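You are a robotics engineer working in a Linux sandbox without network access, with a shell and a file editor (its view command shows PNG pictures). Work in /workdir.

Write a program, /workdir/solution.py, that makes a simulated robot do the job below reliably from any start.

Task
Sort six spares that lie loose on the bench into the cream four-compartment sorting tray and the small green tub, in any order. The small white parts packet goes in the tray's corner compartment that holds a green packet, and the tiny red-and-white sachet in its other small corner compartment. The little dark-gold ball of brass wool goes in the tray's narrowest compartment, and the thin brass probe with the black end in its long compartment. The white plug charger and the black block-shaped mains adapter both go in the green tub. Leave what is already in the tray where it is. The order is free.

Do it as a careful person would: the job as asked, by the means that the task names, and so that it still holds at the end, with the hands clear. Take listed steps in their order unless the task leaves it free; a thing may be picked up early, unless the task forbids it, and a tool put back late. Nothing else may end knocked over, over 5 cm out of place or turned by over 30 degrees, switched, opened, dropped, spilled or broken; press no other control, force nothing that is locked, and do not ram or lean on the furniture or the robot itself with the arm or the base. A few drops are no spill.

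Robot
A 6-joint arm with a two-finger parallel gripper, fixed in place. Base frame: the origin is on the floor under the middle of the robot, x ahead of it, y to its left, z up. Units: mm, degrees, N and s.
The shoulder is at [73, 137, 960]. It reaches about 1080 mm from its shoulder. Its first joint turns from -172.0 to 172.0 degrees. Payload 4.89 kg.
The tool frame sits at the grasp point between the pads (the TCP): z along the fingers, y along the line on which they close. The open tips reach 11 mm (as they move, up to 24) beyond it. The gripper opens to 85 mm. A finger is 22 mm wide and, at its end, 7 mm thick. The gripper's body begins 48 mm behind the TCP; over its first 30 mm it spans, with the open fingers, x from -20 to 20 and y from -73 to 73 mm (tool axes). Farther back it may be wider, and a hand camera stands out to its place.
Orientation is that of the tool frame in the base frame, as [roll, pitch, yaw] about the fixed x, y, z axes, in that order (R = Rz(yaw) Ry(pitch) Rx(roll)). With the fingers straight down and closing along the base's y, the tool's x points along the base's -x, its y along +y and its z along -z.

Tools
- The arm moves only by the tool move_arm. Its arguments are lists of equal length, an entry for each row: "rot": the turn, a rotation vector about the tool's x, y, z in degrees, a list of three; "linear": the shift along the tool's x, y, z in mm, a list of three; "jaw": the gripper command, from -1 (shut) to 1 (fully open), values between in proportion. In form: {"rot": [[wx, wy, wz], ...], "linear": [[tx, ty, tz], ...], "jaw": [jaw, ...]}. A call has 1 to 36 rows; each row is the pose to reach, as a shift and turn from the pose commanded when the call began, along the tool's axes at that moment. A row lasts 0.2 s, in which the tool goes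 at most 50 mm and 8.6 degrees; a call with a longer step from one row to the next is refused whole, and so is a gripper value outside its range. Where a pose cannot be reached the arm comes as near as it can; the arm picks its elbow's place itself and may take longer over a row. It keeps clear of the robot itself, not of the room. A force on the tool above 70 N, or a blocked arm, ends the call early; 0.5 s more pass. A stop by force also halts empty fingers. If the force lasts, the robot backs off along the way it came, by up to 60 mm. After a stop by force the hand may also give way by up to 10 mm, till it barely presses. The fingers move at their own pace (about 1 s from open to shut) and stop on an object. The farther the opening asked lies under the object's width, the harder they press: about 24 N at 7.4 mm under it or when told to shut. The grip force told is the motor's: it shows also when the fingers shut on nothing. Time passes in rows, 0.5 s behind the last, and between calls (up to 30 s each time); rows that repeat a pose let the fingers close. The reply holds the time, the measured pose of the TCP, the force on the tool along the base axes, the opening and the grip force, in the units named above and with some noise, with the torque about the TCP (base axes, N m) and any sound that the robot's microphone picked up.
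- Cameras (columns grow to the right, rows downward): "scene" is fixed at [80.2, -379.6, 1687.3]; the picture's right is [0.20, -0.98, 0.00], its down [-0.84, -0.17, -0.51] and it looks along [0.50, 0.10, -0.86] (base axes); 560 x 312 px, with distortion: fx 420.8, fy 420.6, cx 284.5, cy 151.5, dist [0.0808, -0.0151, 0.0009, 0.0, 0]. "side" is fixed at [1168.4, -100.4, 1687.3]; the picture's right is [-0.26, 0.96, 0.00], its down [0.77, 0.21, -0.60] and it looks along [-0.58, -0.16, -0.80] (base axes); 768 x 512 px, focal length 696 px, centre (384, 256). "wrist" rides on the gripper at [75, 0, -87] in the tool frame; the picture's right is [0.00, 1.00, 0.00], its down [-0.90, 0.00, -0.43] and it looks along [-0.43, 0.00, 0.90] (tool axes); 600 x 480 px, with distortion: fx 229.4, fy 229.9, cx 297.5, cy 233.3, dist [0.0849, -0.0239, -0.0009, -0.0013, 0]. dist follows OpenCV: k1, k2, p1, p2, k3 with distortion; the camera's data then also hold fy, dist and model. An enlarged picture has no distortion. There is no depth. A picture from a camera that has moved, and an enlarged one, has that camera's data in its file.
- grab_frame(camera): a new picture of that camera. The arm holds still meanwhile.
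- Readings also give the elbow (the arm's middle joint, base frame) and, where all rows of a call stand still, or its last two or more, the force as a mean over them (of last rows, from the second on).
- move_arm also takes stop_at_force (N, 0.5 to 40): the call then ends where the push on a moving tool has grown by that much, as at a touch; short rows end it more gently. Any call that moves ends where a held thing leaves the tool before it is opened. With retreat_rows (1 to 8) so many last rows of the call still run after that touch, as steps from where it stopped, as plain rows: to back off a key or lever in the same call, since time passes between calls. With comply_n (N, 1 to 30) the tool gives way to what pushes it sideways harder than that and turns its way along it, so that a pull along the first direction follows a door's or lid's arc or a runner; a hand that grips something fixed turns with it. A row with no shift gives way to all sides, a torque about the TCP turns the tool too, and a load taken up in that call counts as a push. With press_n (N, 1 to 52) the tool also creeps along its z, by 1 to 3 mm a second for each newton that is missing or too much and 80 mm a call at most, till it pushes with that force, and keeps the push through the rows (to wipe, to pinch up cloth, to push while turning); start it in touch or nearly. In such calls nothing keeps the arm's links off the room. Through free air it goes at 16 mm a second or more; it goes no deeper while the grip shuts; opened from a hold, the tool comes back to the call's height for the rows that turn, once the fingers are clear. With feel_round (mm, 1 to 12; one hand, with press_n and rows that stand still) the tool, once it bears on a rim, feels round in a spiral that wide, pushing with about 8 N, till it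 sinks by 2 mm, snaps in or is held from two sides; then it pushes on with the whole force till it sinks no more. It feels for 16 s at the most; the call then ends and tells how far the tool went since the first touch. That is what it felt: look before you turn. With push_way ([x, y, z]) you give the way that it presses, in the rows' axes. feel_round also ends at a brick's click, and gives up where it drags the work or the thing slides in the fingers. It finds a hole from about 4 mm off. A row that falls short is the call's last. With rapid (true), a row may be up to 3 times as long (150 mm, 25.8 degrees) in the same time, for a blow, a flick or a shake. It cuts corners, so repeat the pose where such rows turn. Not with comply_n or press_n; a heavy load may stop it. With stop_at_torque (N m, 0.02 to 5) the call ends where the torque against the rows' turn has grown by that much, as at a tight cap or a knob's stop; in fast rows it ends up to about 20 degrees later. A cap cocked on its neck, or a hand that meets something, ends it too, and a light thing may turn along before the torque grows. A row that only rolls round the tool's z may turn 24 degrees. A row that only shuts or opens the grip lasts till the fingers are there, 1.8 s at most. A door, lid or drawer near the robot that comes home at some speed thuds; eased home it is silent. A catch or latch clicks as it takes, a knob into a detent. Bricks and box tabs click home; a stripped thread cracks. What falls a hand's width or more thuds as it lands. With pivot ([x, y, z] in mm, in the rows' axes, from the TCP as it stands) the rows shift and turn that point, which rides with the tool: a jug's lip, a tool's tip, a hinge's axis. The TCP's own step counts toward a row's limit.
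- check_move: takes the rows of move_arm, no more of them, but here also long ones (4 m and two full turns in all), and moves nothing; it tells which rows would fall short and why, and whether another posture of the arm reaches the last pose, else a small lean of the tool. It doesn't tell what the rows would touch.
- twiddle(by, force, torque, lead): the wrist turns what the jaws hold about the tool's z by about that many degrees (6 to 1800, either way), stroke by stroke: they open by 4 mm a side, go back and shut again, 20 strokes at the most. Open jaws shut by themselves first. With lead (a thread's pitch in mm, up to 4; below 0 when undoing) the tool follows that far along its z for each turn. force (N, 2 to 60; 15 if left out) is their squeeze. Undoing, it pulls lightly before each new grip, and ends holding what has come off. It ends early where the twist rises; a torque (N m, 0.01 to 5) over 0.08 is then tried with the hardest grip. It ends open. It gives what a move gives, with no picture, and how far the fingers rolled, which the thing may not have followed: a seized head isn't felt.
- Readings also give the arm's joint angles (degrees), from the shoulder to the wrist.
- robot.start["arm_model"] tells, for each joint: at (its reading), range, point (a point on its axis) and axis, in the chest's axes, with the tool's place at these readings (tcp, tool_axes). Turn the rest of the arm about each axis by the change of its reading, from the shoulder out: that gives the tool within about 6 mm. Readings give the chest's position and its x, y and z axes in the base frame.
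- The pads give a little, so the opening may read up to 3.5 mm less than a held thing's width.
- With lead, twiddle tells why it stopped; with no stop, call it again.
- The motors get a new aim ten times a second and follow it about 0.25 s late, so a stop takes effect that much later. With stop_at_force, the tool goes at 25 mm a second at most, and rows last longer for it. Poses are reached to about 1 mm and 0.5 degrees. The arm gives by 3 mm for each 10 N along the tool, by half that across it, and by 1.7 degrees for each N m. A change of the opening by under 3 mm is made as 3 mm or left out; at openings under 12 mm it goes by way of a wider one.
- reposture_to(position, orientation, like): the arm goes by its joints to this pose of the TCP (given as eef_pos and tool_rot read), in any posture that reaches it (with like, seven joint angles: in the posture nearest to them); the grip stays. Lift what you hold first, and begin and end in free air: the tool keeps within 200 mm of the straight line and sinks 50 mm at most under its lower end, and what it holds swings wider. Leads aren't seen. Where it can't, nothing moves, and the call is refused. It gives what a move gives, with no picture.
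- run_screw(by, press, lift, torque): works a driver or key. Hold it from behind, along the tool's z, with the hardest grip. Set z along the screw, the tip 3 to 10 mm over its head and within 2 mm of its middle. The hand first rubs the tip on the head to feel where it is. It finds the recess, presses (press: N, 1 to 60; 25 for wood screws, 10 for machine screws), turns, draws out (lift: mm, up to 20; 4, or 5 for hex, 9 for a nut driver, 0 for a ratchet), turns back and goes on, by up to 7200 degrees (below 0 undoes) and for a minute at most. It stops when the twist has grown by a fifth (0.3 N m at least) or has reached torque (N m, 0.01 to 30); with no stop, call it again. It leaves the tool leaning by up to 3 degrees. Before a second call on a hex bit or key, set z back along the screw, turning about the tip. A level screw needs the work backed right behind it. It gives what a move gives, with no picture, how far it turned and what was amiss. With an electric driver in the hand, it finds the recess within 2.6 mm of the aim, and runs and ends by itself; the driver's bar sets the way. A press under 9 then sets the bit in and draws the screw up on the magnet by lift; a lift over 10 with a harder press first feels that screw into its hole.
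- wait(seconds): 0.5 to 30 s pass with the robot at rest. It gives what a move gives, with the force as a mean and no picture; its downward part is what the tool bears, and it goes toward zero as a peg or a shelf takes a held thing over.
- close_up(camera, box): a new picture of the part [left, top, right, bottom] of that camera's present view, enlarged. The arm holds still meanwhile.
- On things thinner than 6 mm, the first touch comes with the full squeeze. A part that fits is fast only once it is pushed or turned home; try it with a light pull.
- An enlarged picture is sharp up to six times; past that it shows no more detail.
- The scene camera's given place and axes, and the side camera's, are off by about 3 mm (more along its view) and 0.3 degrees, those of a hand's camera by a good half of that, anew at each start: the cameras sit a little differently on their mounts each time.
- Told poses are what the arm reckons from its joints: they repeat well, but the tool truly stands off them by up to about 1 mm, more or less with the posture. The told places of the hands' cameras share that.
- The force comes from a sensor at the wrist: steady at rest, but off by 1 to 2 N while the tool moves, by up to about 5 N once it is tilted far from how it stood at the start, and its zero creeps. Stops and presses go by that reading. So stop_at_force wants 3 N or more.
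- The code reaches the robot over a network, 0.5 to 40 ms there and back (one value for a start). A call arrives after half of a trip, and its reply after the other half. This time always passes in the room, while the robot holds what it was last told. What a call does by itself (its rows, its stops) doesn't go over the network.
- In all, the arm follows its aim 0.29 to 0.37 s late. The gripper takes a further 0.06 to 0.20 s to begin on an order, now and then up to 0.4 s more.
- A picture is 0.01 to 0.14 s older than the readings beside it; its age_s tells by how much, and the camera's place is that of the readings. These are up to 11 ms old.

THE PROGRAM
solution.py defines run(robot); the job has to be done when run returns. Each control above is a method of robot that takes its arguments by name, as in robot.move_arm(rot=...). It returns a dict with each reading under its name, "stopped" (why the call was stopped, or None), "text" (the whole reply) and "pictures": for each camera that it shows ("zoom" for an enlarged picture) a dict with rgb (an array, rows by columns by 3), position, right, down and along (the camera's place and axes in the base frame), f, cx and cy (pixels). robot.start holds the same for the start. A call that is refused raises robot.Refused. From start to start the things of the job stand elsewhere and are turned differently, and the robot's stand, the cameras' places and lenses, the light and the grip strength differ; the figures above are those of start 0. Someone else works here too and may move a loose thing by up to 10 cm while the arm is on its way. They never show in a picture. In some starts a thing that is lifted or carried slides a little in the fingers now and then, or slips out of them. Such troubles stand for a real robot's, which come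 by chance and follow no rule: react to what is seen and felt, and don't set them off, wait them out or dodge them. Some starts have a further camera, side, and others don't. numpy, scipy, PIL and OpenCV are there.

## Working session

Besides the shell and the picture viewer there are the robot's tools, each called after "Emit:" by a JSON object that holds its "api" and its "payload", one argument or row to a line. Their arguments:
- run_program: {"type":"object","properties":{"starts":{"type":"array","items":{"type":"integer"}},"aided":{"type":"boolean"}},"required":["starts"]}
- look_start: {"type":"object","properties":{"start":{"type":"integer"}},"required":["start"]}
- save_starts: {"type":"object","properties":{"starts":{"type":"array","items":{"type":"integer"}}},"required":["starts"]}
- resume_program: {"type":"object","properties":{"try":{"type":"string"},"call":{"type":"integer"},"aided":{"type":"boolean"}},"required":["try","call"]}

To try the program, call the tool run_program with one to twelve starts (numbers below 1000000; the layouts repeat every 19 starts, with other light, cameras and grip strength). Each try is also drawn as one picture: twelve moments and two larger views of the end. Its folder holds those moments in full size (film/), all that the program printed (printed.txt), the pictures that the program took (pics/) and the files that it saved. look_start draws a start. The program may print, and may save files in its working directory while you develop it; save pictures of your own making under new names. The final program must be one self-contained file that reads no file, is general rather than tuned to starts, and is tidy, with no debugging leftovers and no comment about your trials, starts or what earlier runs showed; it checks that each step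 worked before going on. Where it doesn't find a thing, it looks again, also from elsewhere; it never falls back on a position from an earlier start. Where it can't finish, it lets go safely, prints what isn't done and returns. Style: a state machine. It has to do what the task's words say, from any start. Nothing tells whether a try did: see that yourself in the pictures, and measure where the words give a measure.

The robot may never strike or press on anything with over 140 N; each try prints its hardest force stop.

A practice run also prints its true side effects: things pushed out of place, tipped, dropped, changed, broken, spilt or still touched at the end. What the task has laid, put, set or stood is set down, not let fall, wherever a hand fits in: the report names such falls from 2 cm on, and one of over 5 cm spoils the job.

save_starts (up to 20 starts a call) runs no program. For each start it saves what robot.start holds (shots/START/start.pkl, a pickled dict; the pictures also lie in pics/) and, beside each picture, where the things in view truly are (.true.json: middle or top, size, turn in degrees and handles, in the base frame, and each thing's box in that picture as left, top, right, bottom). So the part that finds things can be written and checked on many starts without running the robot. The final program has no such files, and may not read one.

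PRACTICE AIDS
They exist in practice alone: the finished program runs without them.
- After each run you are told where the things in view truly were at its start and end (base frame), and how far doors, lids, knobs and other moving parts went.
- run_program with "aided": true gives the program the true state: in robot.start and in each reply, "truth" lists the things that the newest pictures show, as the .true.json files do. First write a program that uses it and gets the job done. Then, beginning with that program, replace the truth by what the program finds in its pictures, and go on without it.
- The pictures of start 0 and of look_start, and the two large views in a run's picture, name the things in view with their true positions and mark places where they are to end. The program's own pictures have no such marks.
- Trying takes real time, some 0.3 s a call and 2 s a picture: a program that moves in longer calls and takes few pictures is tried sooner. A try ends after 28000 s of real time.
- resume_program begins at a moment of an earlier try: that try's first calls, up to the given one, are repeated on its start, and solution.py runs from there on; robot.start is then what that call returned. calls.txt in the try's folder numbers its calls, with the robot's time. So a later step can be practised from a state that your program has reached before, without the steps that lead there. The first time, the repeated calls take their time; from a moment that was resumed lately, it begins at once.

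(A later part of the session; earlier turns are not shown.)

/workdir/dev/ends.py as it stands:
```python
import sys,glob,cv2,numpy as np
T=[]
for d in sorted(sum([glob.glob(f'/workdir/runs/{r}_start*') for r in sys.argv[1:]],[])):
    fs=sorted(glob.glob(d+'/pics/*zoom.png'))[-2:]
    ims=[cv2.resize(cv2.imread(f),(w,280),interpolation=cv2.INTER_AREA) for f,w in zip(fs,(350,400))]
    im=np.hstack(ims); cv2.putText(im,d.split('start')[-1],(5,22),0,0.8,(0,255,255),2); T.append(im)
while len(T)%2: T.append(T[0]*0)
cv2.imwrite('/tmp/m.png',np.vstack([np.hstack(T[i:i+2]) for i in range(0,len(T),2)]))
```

View /tmp/m.png

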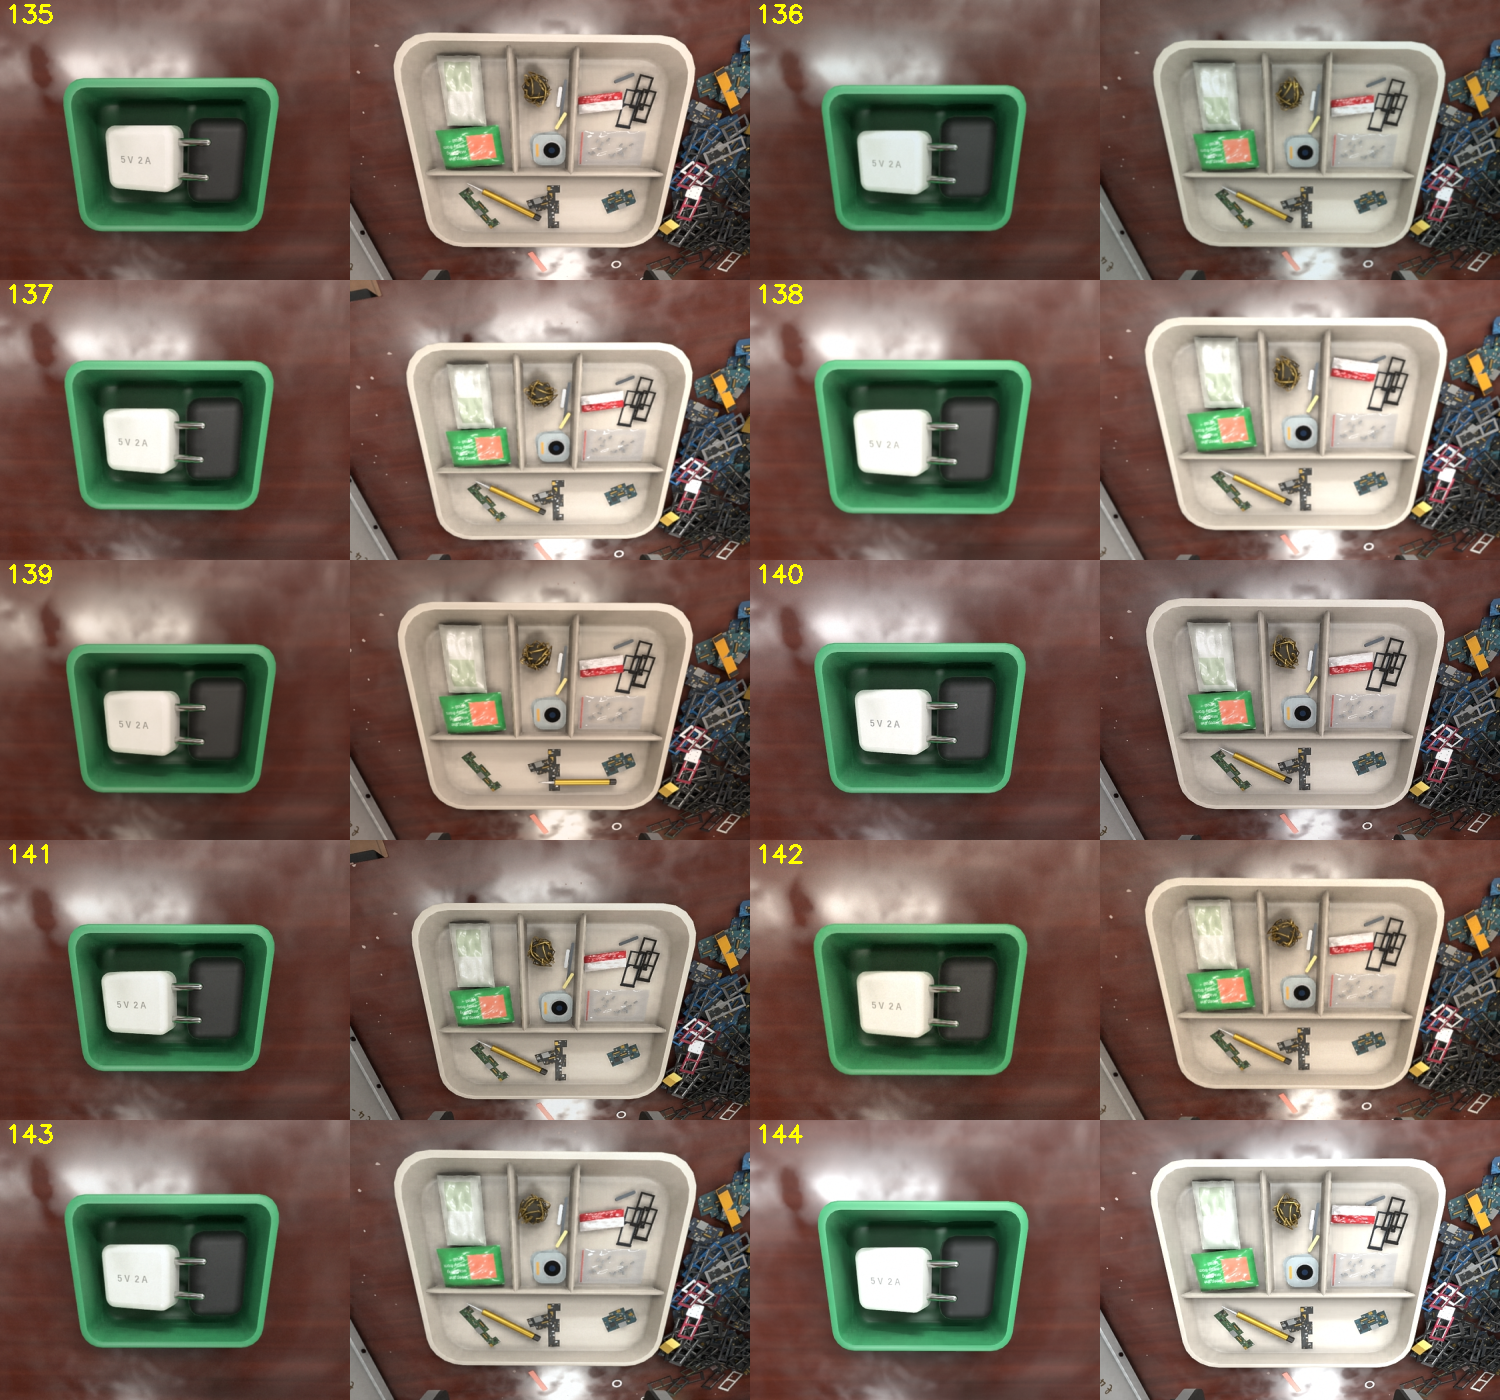

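Emit:
{"api": "run_program", "payload": {
  "starts": [145,146,147,148,149,150,151,152,153,154]
}}

```text
start 145: the program ran to its end; ended at 279 s after 168 calls; force stops 0; side effects: none; picture: runs/038_start145/film.png
truly, at the start (base frame, mm): plug charger middle [614.0, 1.0, 762.0], turned -174.0 degrees; green tub top [849.0, 0.0, 752.0], turned -135.0 degrees; mains adapter middle [562.0, -81.0, 763.0], turned -20.0 degrees; brass wool ball middle [480.0, -117.0, 760.0], turned -56.0 degrees; front middle compartment top [731.0, -394.0, 752.0], turned -144.0 degrees; brass probe middle [725.0, -103.0, 754.0], turned -135.0 degrees; long back compartment top [790.0, -471.0, 752.0], turned -144.0 degrees; paste sachet middle [583.0, -295.0, 752.0], turned -19.0 degrees; front left compartment top [789.0, -352.0, 752.0], turned -144.0 degrees; narrow parts packet middle [548.0, -172.0, 759.0], turned -90.0 degrees; front right compartment top [675.0, -435.0, 752.0], turned -144.0 degrees; good parts tub middle [849.0, 0.0, 770.0], turned -135.0 degrees; charging board middle [847.0, -233.0, 755.0], turned -135.0 degrees; charging board middle [861.0, -217.0, 751.0], turned 65.0 degrees; shield can middle [893.0, -180.0, 757.0], turned 175.0 degrees; charging board middle [884.0, -196.0, 753.0], turned -102.0 degrees
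truly, at the end (base frame, mm): plug charger middle [840.0, -7.0, 773.0], turned 45.0 degrees; green tub top [848.0, 0.0, 752.0], turned -135.0 degrees; mains adapter middle [869.0, 19.0, 765.0], turned -45.0 degrees; brass wool ball middle [713.0, -379.0, 763.0], turned -5.0 degrees; front middle compartment top [731.0, -394.0, 752.0], turned -144.0 degrees; brass probe middle [753.0, -494.0, 756.0], turned -84.0 degrees; long back compartment top [790.0, -471.0, 752.0], turned -144.0 degrees; paste sachet middle [766.0, -351.0, 755.0], turned 43.0 degrees; front left compartment top [789.0, -352.0, 752.0], turned -144.0 degrees; narrow parts packet middle [662.0, -420.0, 761.0], turned -54.0 degrees; front right compartment top [676.0, -435.0, 752.0], turned -144.0 degrees; charging board middle [786.0, -473.0, 755.0], turned -125.0 degrees; sorting tray middle [757.0, -426.0, 762.0], turned -144.0 degrees; charging board middle [800.0, -468.0, 753.0], turned -52.0 degrees; camera cover middle [756.0, -417.0, 755.0], turned -53.0 degrees; camera cover middle [752.0, -416.0, 753.0], turned -46.0 degrees
truly, parts that move: front carton flap turns from 0 (shut) to 190 (open) degrees: 172 at the start, 172 to 172 on the way, 172 at the end; carton lid turns from 0 (shut) to 200 (open) degrees: 187.2 at the start, 187.2 to 187.2 on the way, 187.2 at the end
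all six spares are sorted

start 146: the program ran to its end; ended at 351 s after 207 calls; force stops 0; side effects: none; picture: runs/038_start146/film.png
truly, at the start (base frame, mm): plug charger middle [414.0, -261.0, 762.0], turned 114.0 degrees; green tub top [813.0, -35.0, 752.0], turned -135.0 degrees; mains adapter middle [735.0, 117.0, 763.0], turned 131.0 degrees; brass wool ball middle [511.0, -325.0, 760.0], turned -77.0 degrees; front middle compartment top [696.0, -429.0, 752.0], turned -144.0 degrees; brass probe middle [690.0, -138.0, 754.0], turned -135.0 degrees; long back compartment top [755.0, -507.0, 752.0], turned -144.0 degrees; paste sachet middle [477.0, -146.0, 752.0], turned -117.0 degrees; front left compartment top [753.0, -388.0, 752.0], turned -144.0 degrees; narrow parts packet middle [567.0, -129.0, 759.0], turned -22.0 degrees; front right compartment top [640.0, -470.0, 752.0], turned -144.0 degrees
truly, at the end (base frame, mm): plug charger middle [809.0, -40.0, 774.0], turned 45.0 degrees; green tub top [813.0, -35.0, 752.0], turned -135.0 degrees; mains adapter middle [833.0, -15.0, 765.0], turned 137.0 degrees; brass wool ball middle [675.0, -416.0, 763.0], turned -12.0 degrees; front middle compartment top [696.0, -429.0, 752.0], turned -144.0 degrees; brass probe middle [716.0, -531.0, 756.0], turned -84.0 degrees; long back compartment top [755.0, -507.0, 752.0], turned -144.0 degrees; paste sachet middle [729.0, -387.0, 755.0], turned 44.0 degrees; front left compartment top [753.0, -388.0, 752.0], turned -144.0 degrees; narrow parts packet middle [626.0, -455.0, 761.0], turned -54.0 degrees; front right compartment top [640.0, -470.0, 752.0], turned -144.0 degrees; charging board middle [751.0, -508.0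, 755.0], turned -125.0 degrees; charging board middle [765.0, -503.0, 753.0], turned -52.0 degrees; sorting tray middle [721.0, -461.0, 762.0], turned -144.0 degrees; camera cover middle [720.0, -452.0, 755.0], turned -53.0 degrees; camera cover middle [717.0, -451.0, 753.0], turned -46.0 degrees
truly, parts that move: front carton flap turns from 0 (shut) to 190 (open) degrees: 172 at the start, 172 to 172 on the way, 172 at the end; carton lid turns from 0 (shut) to 200 (open) degrees: 187.2 at the start, 187.2 to 187.2 on the way, 187.2 at the end; middle storage box front latch turns from 0 (shut) to 80 (open) degrees: 0 at the start, 0 to 0 on the way, 0 at the end; bottom storage box front latch turns from 0 (shut) to 80 (open) degrees: 0 at the start, 0 to 0 on the way, 0 at the end; top storage box front latch turns from 0 (shut) to 80 (open) degrees: 0 at the start, 0 to 0 on the way, 0 at the end
CARRY: Slipped 
all six spares are sorted

start 147: the program ran to its end; ended at 314 s after 199 calls; force stops 0; side effects: none; picture: runs/038_start147/film.png
truly, at the start (base frame, mm): plug charger middle [573.0, -99.0, 762.0], turned -123.0 degrees; green tub top [884.0, -35.0, 752.0], turned -135.0 degrees; mains adapter middle [672.0, -73.0, 763.0], turned 86.0 degrees; brass wool ball middle [641.0, -288.0, 760.0], turned 100.0 degrees; front middle compartment top [767.0, -429.0, 752.0], turned -144.0 degrees; brass probe middle [761.0, -138.0, 754.0], turned -135.0 degrees; long back compartment top [825.0, -507.0, 752.0], turned -144.0 degrees; paste sachet middle [671.0, -173.0, 752.0], turned 29.0 degrees; front left compartment top [824.0, -388.0, 752.0], turned -144.0 degrees; narrow parts packet middle [558.0, -268.0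, 759.0], turned 153.0 degrees; front right compartment top [711.0, -470.0, 752.0], turned -144.0 degrees; temperature up key middle [551.0, -628.0, 802.0], slid to -0.0 (shut 0.0, open 2.0); separator power switch middle [531.0, -649.0, 796.0], turned to -12.0 degrees (shut -12.0, open 12.0); temperature down key middle [551.0, -628.0, 786.0], slid to -0.0 (shut 0.0, open 2.0); vacuum button middle [507.0, -673.0, 796.0], slid to -0.0 (shut 0.0, open 2.0); middle storage box front latch middle [636.0, -696.0, 906.0], turned to 0.0 degrees (shut 0.0, open 80.0)
truly, at the end (base frame, mm): plug charger middle [876.0, -42.0, 773.0], turned 45.0 degrees; green tub top [883.0, -35.0, 752.0], turned -135.0 degrees; mains adapter middle [902.0, -16.0, 765.0], turned 135.0 degrees; brass wool ball middle [740.0, -413.0, 763.0], turned 171.0 degrees; front middle compartment top [767.0, -429.0, 752.0], turned -144.0 degrees; brass probe middle [793.0, -528.0, 757.0], turned 150.0 degrees; long back compartment top [825.0, -507.0, 752.0], turned -144.0 degrees; paste sachet middle [792.0, -373.0, 756.0], turned 36.0 degrees; front left compartment top [824.0, -388.0, 752.0], turned -144.0 degrees; narrow parts packet middle [700.0, -450.0, 761.0], turned 126.0 degrees; front right compartment top [711.0, -470.0, 752.0], turned -144.0 degrees; sorting tray middle [792.0, -461.0, 762.0], turned -144.0 degrees; camera cover middle [791.0, -452.0, 755.0], turned -53.0 degrees; camera cover middle [788.0, -451.0, 753.0], turned -46.0 degrees; charging board middle [821.0, -508.0, 755.0], turned -125.0 degrees; short parts packet middle [728.0, -494.0, 761.0], turned -138.0 degrees
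truly, parts that move: temperature up key slides from 0 (shut) to 2 (open) mm: -0 at the start, -0 to -0 on the way, -0 at the end; separator power switch turns from -12 (shut) to 12 (open) degrees: -12 at the start, -12 to -12 on the way, -12 at the end; temperature down key slides from 0 (shut) to 2 (open) mm: -0 at the start, -0 to -0 on the way, -0 at the end; vacuum button slides from 0 (shut) to 2 (open) mm: -0 at the start, -0 to -0 on the way, -0 at the end; middle storage box front latch turns from 0 (shut) to 80 (open) degrees: 0 at the start, 0 to 0 on the way, 0 at the end; top storage box front latch turns from 0 (shut) to 80 (open) degrees: 0 at the start, 0 to 0 on the way, 0 at the end; bottom storage box front latch turns from 0 (shut) to 80 (open) degrees: 0 at the start, 0 to 0 on the way, 0 at the end; top storage box lid turns from 0 (shut) to 170 (open) degrees: -0 at the start, -0 to -0 on the way, -0 at the end
CARRY: Slipped 
all six spares are sorted

start 148: the program ran to its end; ended at 320 s after 187 calls; force stops 0; side effects: none; picture: runs/038_start148/film.png
truly, at the start (base frame, mm): plug charger middle [602.0, -121.0, 762.0], turned -117.0 degrees; green tub top [813.0, 36.0, 752.0], turned -135.0 degrees; mains adapter middle [596.0, 47.0, 763.0], turned -107.0 degrees; brass wool ball middle [681.0, -162.0, 760.0], turned -179.0 degrees; front middle compartment top [696.0, -359.0, 752.0], turned -144.0 degrees; brass probe middle [690.0, -68.0, 754.0], turned -135.0 degrees; long back compartment top [755.0, -436.0, 752.0], turned -144.0 degrees; paste sachet middle [679.0, -107.0, 752.0], turned 139.0 degrees; front left compartment top [753.0, -317.0, 752.0], turned -144.0 degrees; narrow parts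 packet middle [528.0, -32.0, 759.0], turned 32.0 degrees; front right compartment top [640.0, -399.0, 752.0], turned -144.0 degrees; good parts tub middle [813.0, 36.0, 770.0], turned -135.0 degrees; charging board middle [812.0, -197.0, 755.0], turned -135.0 degrees; charging board middle [825.0, -182.0, 751.0], turned 65.0 degrees; shield can middle [858.0, -144.0, 757.0], turned 175.0 degrees; charging board middle [848.0, -161.0, 753.0], turned -102.0 degrees
truly, at the end (base frame, mm): plug charger middle [807.0, 30.0, 773.0], turned 45.0 degrees; green tub top [813.0, 36.0, 752.0], turned -135.0 degrees; mains adapter middle [832.0, 57.0, 765.0], turned 136.0 degrees; brass wool ball middle [676.0, -344.0, 763.0], turned -128.0 degrees; front middle compartment top [696.0, -359.0, 752.0], turned -144.0 degrees; brass probe middle [717.0, -458.0, 756.0], turned -84.0 degrees; long back compartment top [755.0, -436.0, 752.0], turned -144.0 degrees; paste sachet middle [729.0, -312.0, 755.0], turned -136.0 degrees; front left compartment top [753.0, -317.0, 752.0], turned -144.0 degrees; narrow parts packet middle [626.0, -384.0, 761.0], turned -54.0 degrees; front right compartment top [640.0, -399.0, 752.0], turned -144.0 degrees; charging board middle [751.0, -437.0, 755.0], turned -125.0 degrees; sorting tray middle [721.0, -390.0, 762.0], turned -144.0 degrees; charging board middle [765.0, -433.0, 753.0], turned -52.0 degrees; camera cover middle [720.0, -381.0, 755.0], turned -53.0 degrees; camera cover middle [717.0, -381.0, 753.0], turned -46.0 degrees
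truly, parts that move: front carton flap turns from 0 (shut) to 190 (open) degrees: 172 at the start, 172 to 172 on the way, 172 at the end; carton lid turns from 0 (shut) to 200 (open) degrees: 187.2 at the start, 187.2 to 187.2 on the way, 187.2 at the end
CARRY: Slipped 
all six spares are sorted

start 149: the program ran to its end; ended at 282 s after 177 calls; force stops 0; side effects: none; picture: runs/038_start149/film.png
truly, at the start (base frame, mm): plug charger middle [605.0, -27.0, 762.0], turned 27.0 degrees; green tub top [849.0, 0.0, 752.0], turned -135.0 degrees; mains adapter middle [626.0, -175.0, 763.0], turned -75.0 degrees; brass wool ball middle [652.0, -249.0, 760.0], turned -96.0 degrees; front middle compartment top [731.0, -394.0, 752.0], turned -144.0 degrees; brass probe middle [726.0, -103.0, 754.0], turned -135.0 degrees; long back compartment top [790.0, -471.0, 752.0], turned -144.0 degrees; paste sachet middle [459.0, -151.0, 752.0], turned 51.0 degrees; front left compartment top [789.0, -352.0, 752.0], turned -144.0 degrees; narrow parts packet middle [520.0, -218.0, 759.0], turned -63.0 degrees; front right compartment top [675.0, -435.0, 752.0], turned -144.0 degrees; temperature up key middle [516.0, -592.0, 802.0], slid to -0.0 (shut 0.0, open 2.0); separator power switch middle [496.0, -613.0, 796.0], turned to -12.0 degrees (shut -12.0, open 12.0); temperature down key middle [516.0, -592.0, 786.0], slid to -0.0 (shut 0.0, open 2.0); vacuum button middle [472.0, -637.0, 796.0], slid to -0.0 (shut 0.0, open 2.0); middle storage box front latch middle [600.0, -661.0, 906.0], turned to 0.0 degrees (shut 0.0, open 80.0)
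truly, at the end (base frame, mm): plug charger middle [842.0, -7.0, 773.0], turned 45.0 degrees; green tub top [849.0, 0.0, 752.0], turned -135.0 degrees; mains adapter middle [868.0, 21.0, 765.0], turned -44.0 degrees; brass wool ball middle [711.0, -381.0, 763.0], turned -45.0 degrees; front middle compartment top [731.0, -394.0, 752.0], turned -144.0 degrees; brass probe middle [752.0, -496.0, 756.0], turned -84.0 degrees; long back compartment top [790.0, -471.0, 752.0], turned -144.0 degrees; paste sachet middle [766.0, -352.0, 755.0], turned 43.0 degrees; front left compartment top [789.0, -352.0, 752.0], turned -144.0 degrees; narrow parts packet middle [661.0, -420.0, 761.0], turned -54.0 degrees; front right compartment top [675.0, -434.0, 752.0], turned -144.0 degrees; charging board middle [786.0, -472.0, 755.0], turned -125.0 degrees; charging board middle [800.0, -468.0, 753.0], turned -52.0 degrees; sorting tray middle [757.0, -425.0, 762.0], turned -144.0 degrees; camera cover middle [756.0, -417.0, 755.0], turned -53.0 degrees; camera cover middle [752.0, -416.0, 753.0], turned -46.0 degrees
truly, parts that move: temperature up key slides from 0 (shut) to 2 (open) mm: -0 at the start, -0 to -0 on the way, -0 at the end; separator power switch turns from -12 (shut) to 12 (open) degrees: -12 at the start, -12 to -12 on the way, -12 at the end; temperature down key slides from 0 (shut) to 2 (open) mm: -0 at the start, -0 to -0 on the way, -0 at the end; vacuum button slides from 0 (shut) to 2 (open) mm: -0 at the start, -0 to -0 on the way, -0 at the end; middle storage box front latch turns from 0 (shut) to 80 (open) degrees: 0 at the start, 0 to 0 on the way, 0 at the end; top storage box front latch turns from 0 (shut) to 80 (open) degrees: 0 at the start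, 0 to 0 on the way, 0 at the end; bottom storage box front latch turns from 0 (shut) to 80 (open) degrees: 0 at the start, 0 to 0 on the way, 0 at the end; top storage box lid turns from 0 (shut) to 170 (open) degrees: -0 at the start, -0 to -0 on the way, -0 at the end
all six spares are sorted

start 150: the program ran to its end; ended at 294 s after 174 calls; force stops 0; side effects: none; picture: runs/038_start150/film.png
truly, at the start (base frame, mm): plug charger middle [708.0, 8.0, 762.0], turned -30.0 degrees; green tub top [813.0, -35.0, 752.0], turned -135.0 degrees; mains adapter middle [592.0, -6.0, 763.0], turned -62.0 degrees; brass wool ball middle [454.0, -160.0, 760.0], turned -171.0 degrees; front middle compartment top [696.0, -429.0, 752.0], turned -144.0 degrees; brass probe middle [690.0, -138.0, 754.0], turned -135.0 degrees; long back compartment top [755.0, -507.0, 752.0], turned -144.0 degrees; paste sachet middle [583.0, -329.0, 752.0], turned 38.0 degrees; front left compartment top [753.0, -388.0, 752.0], turned -144.0 degrees; narrow parts packet middle [442.0, -247.0, 759.0], turned 100.0 degrees; front right compartment top [640.0, -470.0, 752.0], turned -144.0 degrees; top storage box front latch middle [563.0, -716.0, 938.0], turned to 0.0 degrees (shut 0.0, open 80.0); middle storage box front latch middle [565.0, -696.0, 906.0], turned to 0.0 degrees (shut 0.0, open 80.0); vacuum button middle [437.0, -673.0, 796.0], slid to -0.0 (shut 0.0, open 2.0); separator power switch middle [460.0, -649.0, 796.0], turned to -12.0 degrees (shut -12.0, open 12.0); bottom storage box front latch middle [566.0, -683.0, 873.0], turned to 0.0 degrees (shut 0.0, open 80.0)
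truly, at the end (base frame, mm): plug charger middle [807.0, -41.0, 773.0], turned 45.0 degrees; green tub top [814.0, -34.0, 752.0], turned -135.0 degrees; mains adapter middle [834.0, -14.0, 765.0], turned -45.0 degrees; brass wool ball middle [676.0, -415.0, 763.0], turned -120.0 degrees; front middle compartment top [696.0, -429.0, 752.0], turned -144.0 degrees; brass probe middle [717.0, -529.0, 756.0], turned -84.0 degrees; long back compartment top [755.0, -507.0, 752.0], turned -144.0 degrees; paste sachet middle [730.0, -385.0, 755.0], turned 44.0 degrees; front left compartment top [753.0, -388.0, 752.0], turned -144.0 degrees; narrow parts packet middle [628.0, -455.0, 761.0], turned 126.0 degrees; front right compartment top [640.0, -470.0, 752.0], turned -144.0 degrees; charging board middle [751.0, -508.0, 755.0], turned -125.0 degrees; sorting tray middle [721.0, -461.0, 762.0], turned -144.0 degrees; charging board middle [765.0, -503.0, 753.0], turned -52.0 degrees; camera cover middle [720.0, -452.0, 755.0], turned -53.0 degrees; camera cover middle [717.0, -451.0, 753.0], turned -46.0 degrees
truly, parts that move: top storage box front latch turns from 0 (shut) to 80 (open) degrees: 0 at the start, 0 to 0 on the way, 0 at the end; middle storage box front latch turns from 0 (shut) to 80 (open) degrees: 0 at the start, 0 to 0 on the way, 0 at the end; vacuum button slides from 0 (shut) to 2 (open) mm: -0 at the start, -0 to -0 on the way, -0 at the end; separator power switch turns from -12 (shut) to 12 (open) degrees: -12 at the start, -12 to -12 on the way, -12 at the end; bottom storage box front latch turns from 0 (shut) to 80 (open) degrees: 0 at the start, 0 to 0 on the way, 0 at the end; middle storage box lid turns from 0 (shut) to 170 (open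) degrees: -0 at the start, -0 to -0 on the way, -0 at the end; top storage box lid turns from 0 (shut) to 170 (open) degrees: -0 at the start, -0 to -0 on the way, -0 at the end; temperature up key slides from 0 (shut) to 2 (open) mm: -0 at the start, -0 to -0 on the way, -0 at the end
all six spares are sorted

start 151: the program ran to its end; ended at 328 s after 197 calls; force stops 0; side effects: none; picture: runs/038_start151/film.png
truly, at the start (base frame, mm): plug charger middle [597.0, -47.0, 762.0], turned 42.0 degrees; green tub top [813.0, -35.0, 752.0], turned -135.0 degrees; mains adapter middle [553.0, -117.0, 763.0], turned -85.0 degrees; brass wool ball middle [573.0, -253.0, 760.0], turned -63.0 degrees; front middle compartment top [696.0, -429.0, 752.0], turned -144.0 degrees; brass probe middle [690.0, -138.0, 754.0], turned -135.0 degrees; long back compartment top [755.0, -507.0, 752.0], turned -144.0 degrees; paste sachet middle [594.0, -334.0, 752.0], turned 128.0 degrees; front left compartment top [753.0, -388.0, 752.0], turned -144.0 degrees; narrow parts packet middle [410.0, -245.0, 759.0], turned -99.0 degrees; front right compartment top [640.0, -470.0, 752.0], turned -144.0 degrees; good parts tub middle [813.0, -35.0, 770.0], turned -135.0 degrees
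truly, at the end (base frame, mm): plug charger middle [805.0, -43.0, 773.0], turned 46.0 degrees; green tub top [813.0, -36.0, 752.0], turned -135.0 degrees; mains adapter middle [832.0, -16.0, 765.0], turned -44.0 degrees; brass wool ball middle [674.0, -416.0, 763.0], turned 4.0 degrees; front middle compartment top [696.0, -430.0, 752.0], turned -144.0 degrees; brass probe middle [716.0, -531.0, 756.0], turned -84.0 degrees; long back compartment top [754.0, -507.0, 752.0], turned -144.0 degrees; paste sachet middle [728.0, -388.0, 755.0], turned -137.0 degrees; front left compartment top [753.0, -388.0, 752.0], turned -144.0 degrees; narrow parts packet middle [625.0, -455.0, 761.0], turned -54.0 degrees; front right compartment top [640.0, -470.0, 752.0], turned -144.0 degrees; charging board middle [750.0, -508.0, 755.0], turned -125.0 degrees; sorting tray middle [721.0, -461.0, 762.0], turned -144.0 degrees; charging board middle [765.0, -503.0, 753.0], turned -52.0 degrees; camera cover middle [720.0, -452.0, 755.0], turned -53.0 degrees; camera cover middle [717.0, -451.0, 753.0], turned -46.0 degrees
truly, parts that move: top storage box front latch turns from 0 (shut) to 80 (open) degrees: 0 at the start, 0 to 0 on the way, 0 at the end; middle storage box front latch turns from 0 (shut) to 80 (open) degrees: 0 at the start, 0 to 0 on the way, 0 at the end; bottom storage box front latch turns from 0 (shut) to 80 (open) degrees: 0 at the start, 0 to 0 on the way, 0 at the end; top storage box back latch turns from 0 (shut) to 80 (open) degrees: 0 at the start, 0 to 0 on the way, 0 at the end; temperature up key slides from 0 (shut) to 2 (open) mm: -0 at the start, -0 to -0 on the way, -0 at the end; temperature down key slides from 0 (shut) to 2 (open) mm: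 -0 at the start, -0 to -0 on the way, -0 at the end; separator power switch turns from -12 (shut) to 12 (open) degrees: -12 at the start, -12 to -12 on the way, -12 at the end; top storage box lid turns from 0 (shut) to 170 (open) degrees: -0 at the start, -0 to -0 on the way, -0 at the end
the fingers shut to 16.0 mm, not on the sachet
all six spares are sorted

start 152: the program ran to its end; ended at 368 s after 214 calls; force stops 0; side effects: none; picture: runs/038_start152/film.png
truly, at the start (base frame, mm): plug charger middle [569.0, -257.0, 762.0], turned 151.0 degrees; green tub top [813.0, -106.0, 752.0], turned -135.0 degrees; mains adapter middle [489.0, -175.0, 763.0], turned -136.0 degrees; brass wool ball middle [474.0, -274.0, 760.0], turned -133.0 degrees; front middle compartment top [696.0, -500.0, 752.0], turned -144.0 degrees; brass probe middle [690.0, -209.0, 754.0], turned -135.0 degrees; long back compartment top [755.0, -577.0, 752.0], turned -144.0 degrees; paste sachet middle [472.0, -337.0, 752.0], turned 29.0 degrees; front left compartment top [753.0, -458.0, 752.0], turned -144.0 degrees; narrow parts packet middle [402.0, -299.0, 759.0], turned -9.0 degrees; front right compartment top [640.0, -541.0, 752.0], turned -144.0 degrees; good parts tub middle [813.0, -106.0, 770.0], turned -135.0 degrees; side key middle [733.0, -428.0, 753.0], turned -122.0 degrees; charging board middle [812.0, -339.0, 755.0], turned -135.0 degrees; SIM tray middle [754.0, -429.0, 755.0], turned -65.0 degrees; charging board middle [825.0, -323.0, 751.0], turned 65.0 degrees
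truly, at the end (base frame, mm): plug charger middle [806.0, -111.0, 773.0], turned 45.0 degrees; green tub top [813.0, -106.0, 752.0], turned -135.0 degrees; mains adapter middle [831.0, -84.0, 765.0], turned 135.0 degrees; brass wool ball middle [676.0, -484.0, 763.0], turned -68.0 degrees; front middle compartment top [696.0, -500.0, 752.0], turned -144.0 degrees; brass probe middle [718.0, -600.0, 756.0], turned -84.0 degrees; long back compartment top [755.0, -577.0, 752.0], turned -144.0 degrees; paste sachet middle [725.0, -449.0, 756.0], turned 44.0 degrees; front left compartment top [753.0, -458.0, 752.0], turned -144.0 degrees; narrow parts packet middle [626.0, -525.0, 761.0], turned -54.0 degrees; front right compartment top [640.0, -541.0, 752.0], turned -144.0 degrees; sorting tray middle [721.0, -532.0, 762.0], turned -144.0 degrees; charging board middle [751.0, -579.0, 755.0], turned -125.0 degrees; camera cover middle [720.0, -523.0, 755.0], turned -53.0 degrees; charging board middle [765.0, -574.0, 753.0], turned -52.0 degrees; camera cover middle [717.0, -522.0, 753.0], turned -46.0 degrees
truly, parts that move: top storage box front latch turns from 0 (shut) to 80 (open) degrees: 0 at the start, 0 to 0 on the way, 0 at the end; middle storage box front latch turns from 0 (shut) to 80 (open) degrees: 0 at the start, 0 to 0 on the way, 0 at the end; bottom storage box front latch turns from 0 (shut) to 80 (open) degrees: 0 at the start, 0 to 0 on the way, 0 at the end; middle storage box lid turns from 0 (shut) to 170 (open) degrees: -0 at the start, -0 to -0 on the way, -0 at the end; separator power switch turns from -12 (shut) to 12 (open) degrees: -12 at the start, -12 to -12 on the way, -12 at the end; temperature up key slides from 0 (shut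) to 2 (open) mm: -0 at the start, -0 to -0 on the way, -0 at the end; front carton flap turns from 0 (shut) to 190 (open) degrees: 172 at the start, 172 to 172 on the way, 172 at the end; carton lid turns from 0 (shut) to 200 (open) degrees: 187.2 at the start, 187.2 to 187.2 on the way, 187.2 at the end
the fingers shut to 15.5 mm, not on the sachet
the fingers shut to 15.2 mm, not on the sachet
all six spares are sorted

start 153: the program ran to its end; ended at 295 s after 179 calls; force stops 0; side effects: none; picture: runs/038_start153/film.png
truly, at the start (base frame, mm): plug charger middle [564.0, -75.0, 762.0], turned 139.0 degrees; green tub top [849.0, 0.0, 752.0], turned -135.0 degrees; mains adapter middle [699.0, 43.0, 763.0], turned 115.0 degrees; brass wool ball middle [682.0, -145.0, 760.0], turned 91.0 degrees; front middle compartment top [731.0, -394.0, 752.0], turned -144.0 degrees; brass probe middle [726.0, -103.0, 754.0], turned -135.0 degrees; long back compartment top [790.0, -471.0, 752.0], turned -144.0 degrees; paste sachet middle [516.0, -112.0, 752.0], turned -18.0 degrees; front left compartment top [789.0, -352.0, 752.0], turned -144.0 degrees; narrow parts packet middle [567.0, -184.0, 759.0], turned -49.0 degrees; front right compartment top [675.0, -435.0, 752.0], turned -144.0 degrees
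truly, at the end (base frame, mm): plug charger middle [843.0, -7.0, 773.0], turned 46.0 degrees; green tub top [849.0, -1.0, 752.0], turned -134.0 degrees; mains adapter middle [868.0, 20.0, 765.0], turned 137.0 degrees; brass wool ball middle [705.0, -380.0, 763.0], turned 142.0 degrees; front middle compartment top [731.0, -394.0, 752.0], turned -144.0 degrees; brass probe middle [726.0, -498.0, 758.0], turned -49.0 degrees; long back compartment top [790.0, -471.0, 752.0], turned -144.0 degrees; paste sachet middle [758.0, -335.0, 755.0], turned -53.0 degrees; front left compartment top [789.0, -352.0, 752.0], turned -144.0 degrees; narrow parts packet middle [670.0, -415.0, 761.0], turned 36.0 degrees; front right compartment top [675.0, -435.0, 752.0], turned -144.0 degrees; charging board middle [786.0, -472.0, 755.0], turned -125.0 degrees; sorting tray middle [757.0, -426.0, 762.0], turned -144.0 degrees; charging board middle [800.0, -468.0, 753.0], turned -52.0 degrees; camera cover middle [756.0, -417.0, 755.0], turned -53.0 degrees; camera cover middle [752.0, -416.0, 753.0], turned -46.0 degrees
truly, parts that move: middle storage box front latch turns from 0 (shut) to 80 (open) degrees: 0 at the start, 0 to 0 on the way, 0 at the end; temperature up key slides from 0 (shut) to 2 (open) mm: -0 at the start, -0 to -0 on the way, -0 at the end; temperature down key slides from 0 (shut) to 2 (open) mm: -0 at the start, -0 to -0 on the way, -0 at the end; top storage box front latch turns from 0 (shut) to 80 (open) degrees: 0 at the start, 0 to 0 on the way, 0 at the end; bottom storage box front latch turns from 0 (shut) to 80 (open) degrees: 0 at the start, 0 to 0 on the way, 0 at the end; top storage box lid turns from 0 (shut) to 170 (open) degrees: -0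 at the start, -0 to -0 on the way, -0 at the end; middle storage box lid turns from 0 (shut) to 170 (open) degrees: -0 at the start, -0 to -0 on the way, -0 at the end; front carton flap turns from 0 (shut) to 190 (open) degrees: 172 at the start, 172 to 172 on the way, 172 at the end
all six spares are sorted

start 154: the program ran to its end; ended at 315 s after 188 calls; force stops 0; side effects: none; picture: runs/038_start154/film.png
truly, at the start (base frame, mm): plug charger middle [564.0, -182.0, 762.0], turned -145.0 degrees; green tub top [778.0, 0.0, 752.0], turned -135.0 degrees; mains adapter middle [666.0, 7.0, 763.0], turned -127.0 degrees; brass wool ball middle [448.0, -247.0, 760.0], turned 167.0 degrees; front middle compartment top [661.0, -394.0, 752.0], turned -144.0 degrees; brass probe middle [655.0, -103.0, 754.0], turned -135.0 degrees; long back compartment top [719.0, -471.0, 752.0], turned -144.0 degrees; paste sachet middle [635.0, -204.0, 752.0], turned 9.0 degrees; front left compartment top [718.0, -352.0, 752.0], turned -144.0 degrees; narrow parts packet middle [465.0, -161.0, 759.0], turned 31.0 degrees; front right compartment top [605.0, -435.0, 752.0], turned -144.0 degrees; middle storage box front latch middle [530.0, -661.0, 906.0], turned to 0.0 degrees (shut 0.0, open 80.0); top storage box front latch middle [528.0, -681.0, 938.0], turned to 0.0 degrees (shut 0.0, open 80.0); temperature up key middle [445.0, -592.0, 802.0], slid to -0.0 (shut 0.0, open 2.0); bottom storage box front latch middle [530.0, -648.0, 873.0], turned to 0.0 degrees (shut 0.0, open 80.0); separator power switch middle [425.0, -613.0, 796.0], turned to -12.0 degrees (shut -12.0, open 12.0)
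truly, at the end (base frame, mm): plug charger middle [770.0, -8.0, 773.0], turned 45.0 degrees; green tub top [778.0, 0.0, 752.0], turned -135.0 degrees; mains adapter middle [798.0, 20.0, 765.0], turned 135.0 degrees; brass wool ball middle [640.0, -379.0, 763.0], turned -128.0 degrees; front middle compartment top [661.0, -394.0, 752.0], turned -144.0 degrees; brass probe middle [682.0, -496.0, 756.0], turned -84.0 degrees; long back compartment top [719.0, -471.0, 752.0], turned -144.0 degrees; paste sachet middle [695.0, -351.0, 755.0], turned 44.0 degrees; front left compartment top [718.0, -352.0, 752.0], turned -144.0 degrees; narrow parts packet middle [591.0, -421.0, 761.0], turned -54.0 degrees; front right compartment top [605.0, -435.0, 752.0], turned -144.0 degrees; charging board middle [715.0, -472.0, 755.0], turned -125.0 degrees; sorting tray middle [686.0, -426.0, 762.0], turned -144.0 degrees; charging board middle [730.0, -468.0, 753.0], turned -52.0 degrees; camera cover middle [685.0, -417.0, 755.0], turned -53.0 degrees; camera cover middle [682.0, -416.0, 753.0], turned -46.0 degrees
truly, parts that move: middle storage box front latch turns from 0 (shut) to 80 (open) degrees: 0 at the start, 0 to 0 on the way, 0 at the end; top storage box front latch turns from 0 (shut) to 80 (open) degrees: 0 at the start, 0 to 0 on the way, 0 at the end; temperature up key slides from 0 (shut) to 2 (open) mm: -0 at the start, -0 to -0 on the way, -0 at the end; bottom storage box front latch turns from 0 (shut) to 80 (open) degrees: 0 at the start, 0 to 0 on the way, 0 at the end; separator power switch turns from -12 (shut) to 12 (open) degrees: -12 at the start, -12 to -12 on the way, -12 at the end; top storage box back latch turns from 0 (shut) to 80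 (open) degrees: 0 at the start, 0 to 0 on the way, 0 at the end; middle storage box back latch turns from 0 (shut) to 80 (open) degrees: 0 at the start, 0 to 0 on the way, 0 at the end; temperature down key slides from 0 (shut) to 2 (open) mm: -0 at the start, -0 to -0 on the way, -0 at the end
the fingers shut to 0.0 mm, not on the charger
all six spares are sorted
```

```bash
cd /workdir; python3 dev/ends.py 038; md5sum solution.py runs/038_start154/solution.py runs/037_start135/solution.py; sed -n 1,6p runs/038_start146/calls.txt | cut -c1-200
```

```text
c17c077478f92a4df2102a7bb519fe33  solution.py
c17c077478f92a4df2102a7bb519fe33  runs/038_start154/solution.py
c17c077478f92a4df2102a7bb519fe33  runs/037_start135/solution.py
1 0.1 s check_move
2 2.4 s move_arm
3 2.4 s grab_frame
4 9.0 s check_move
5 11.1 s move_arm
6 11.1 s grab_frame
```

View /tmp/m.png

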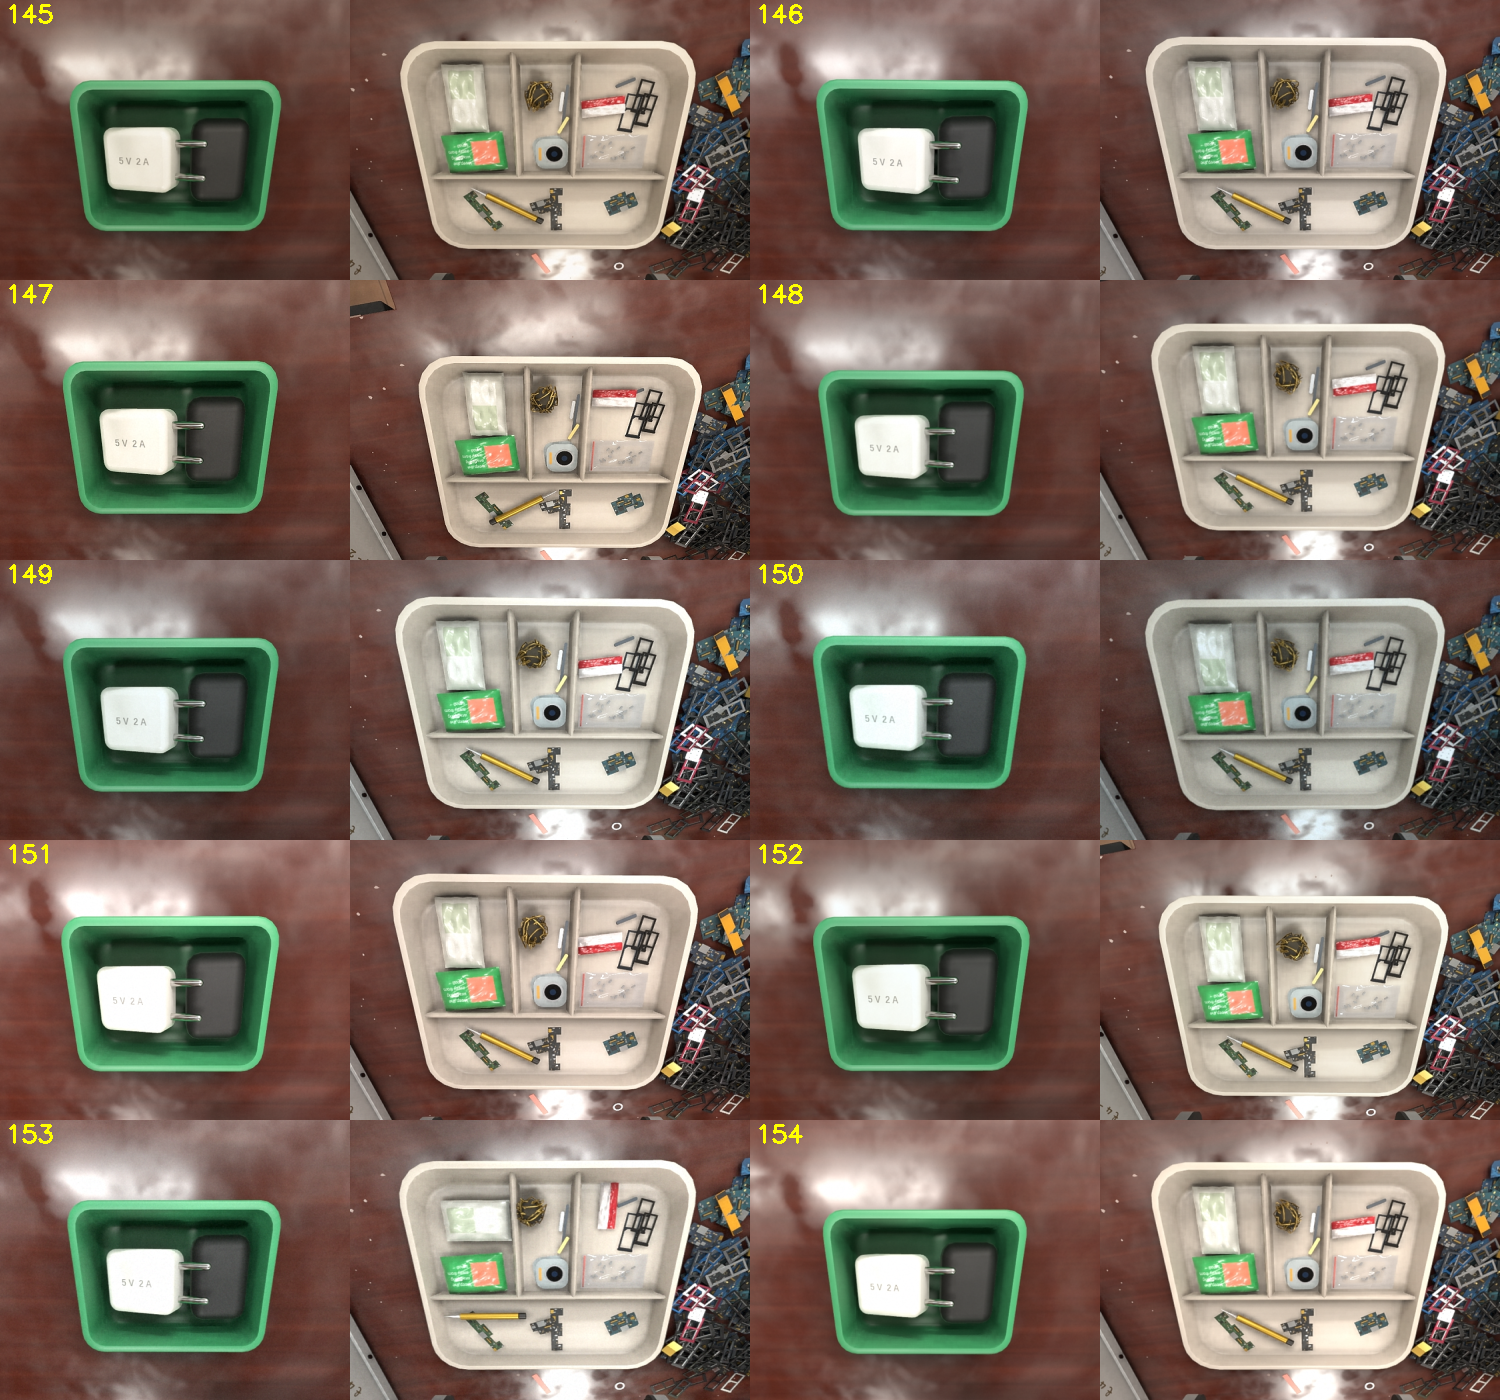

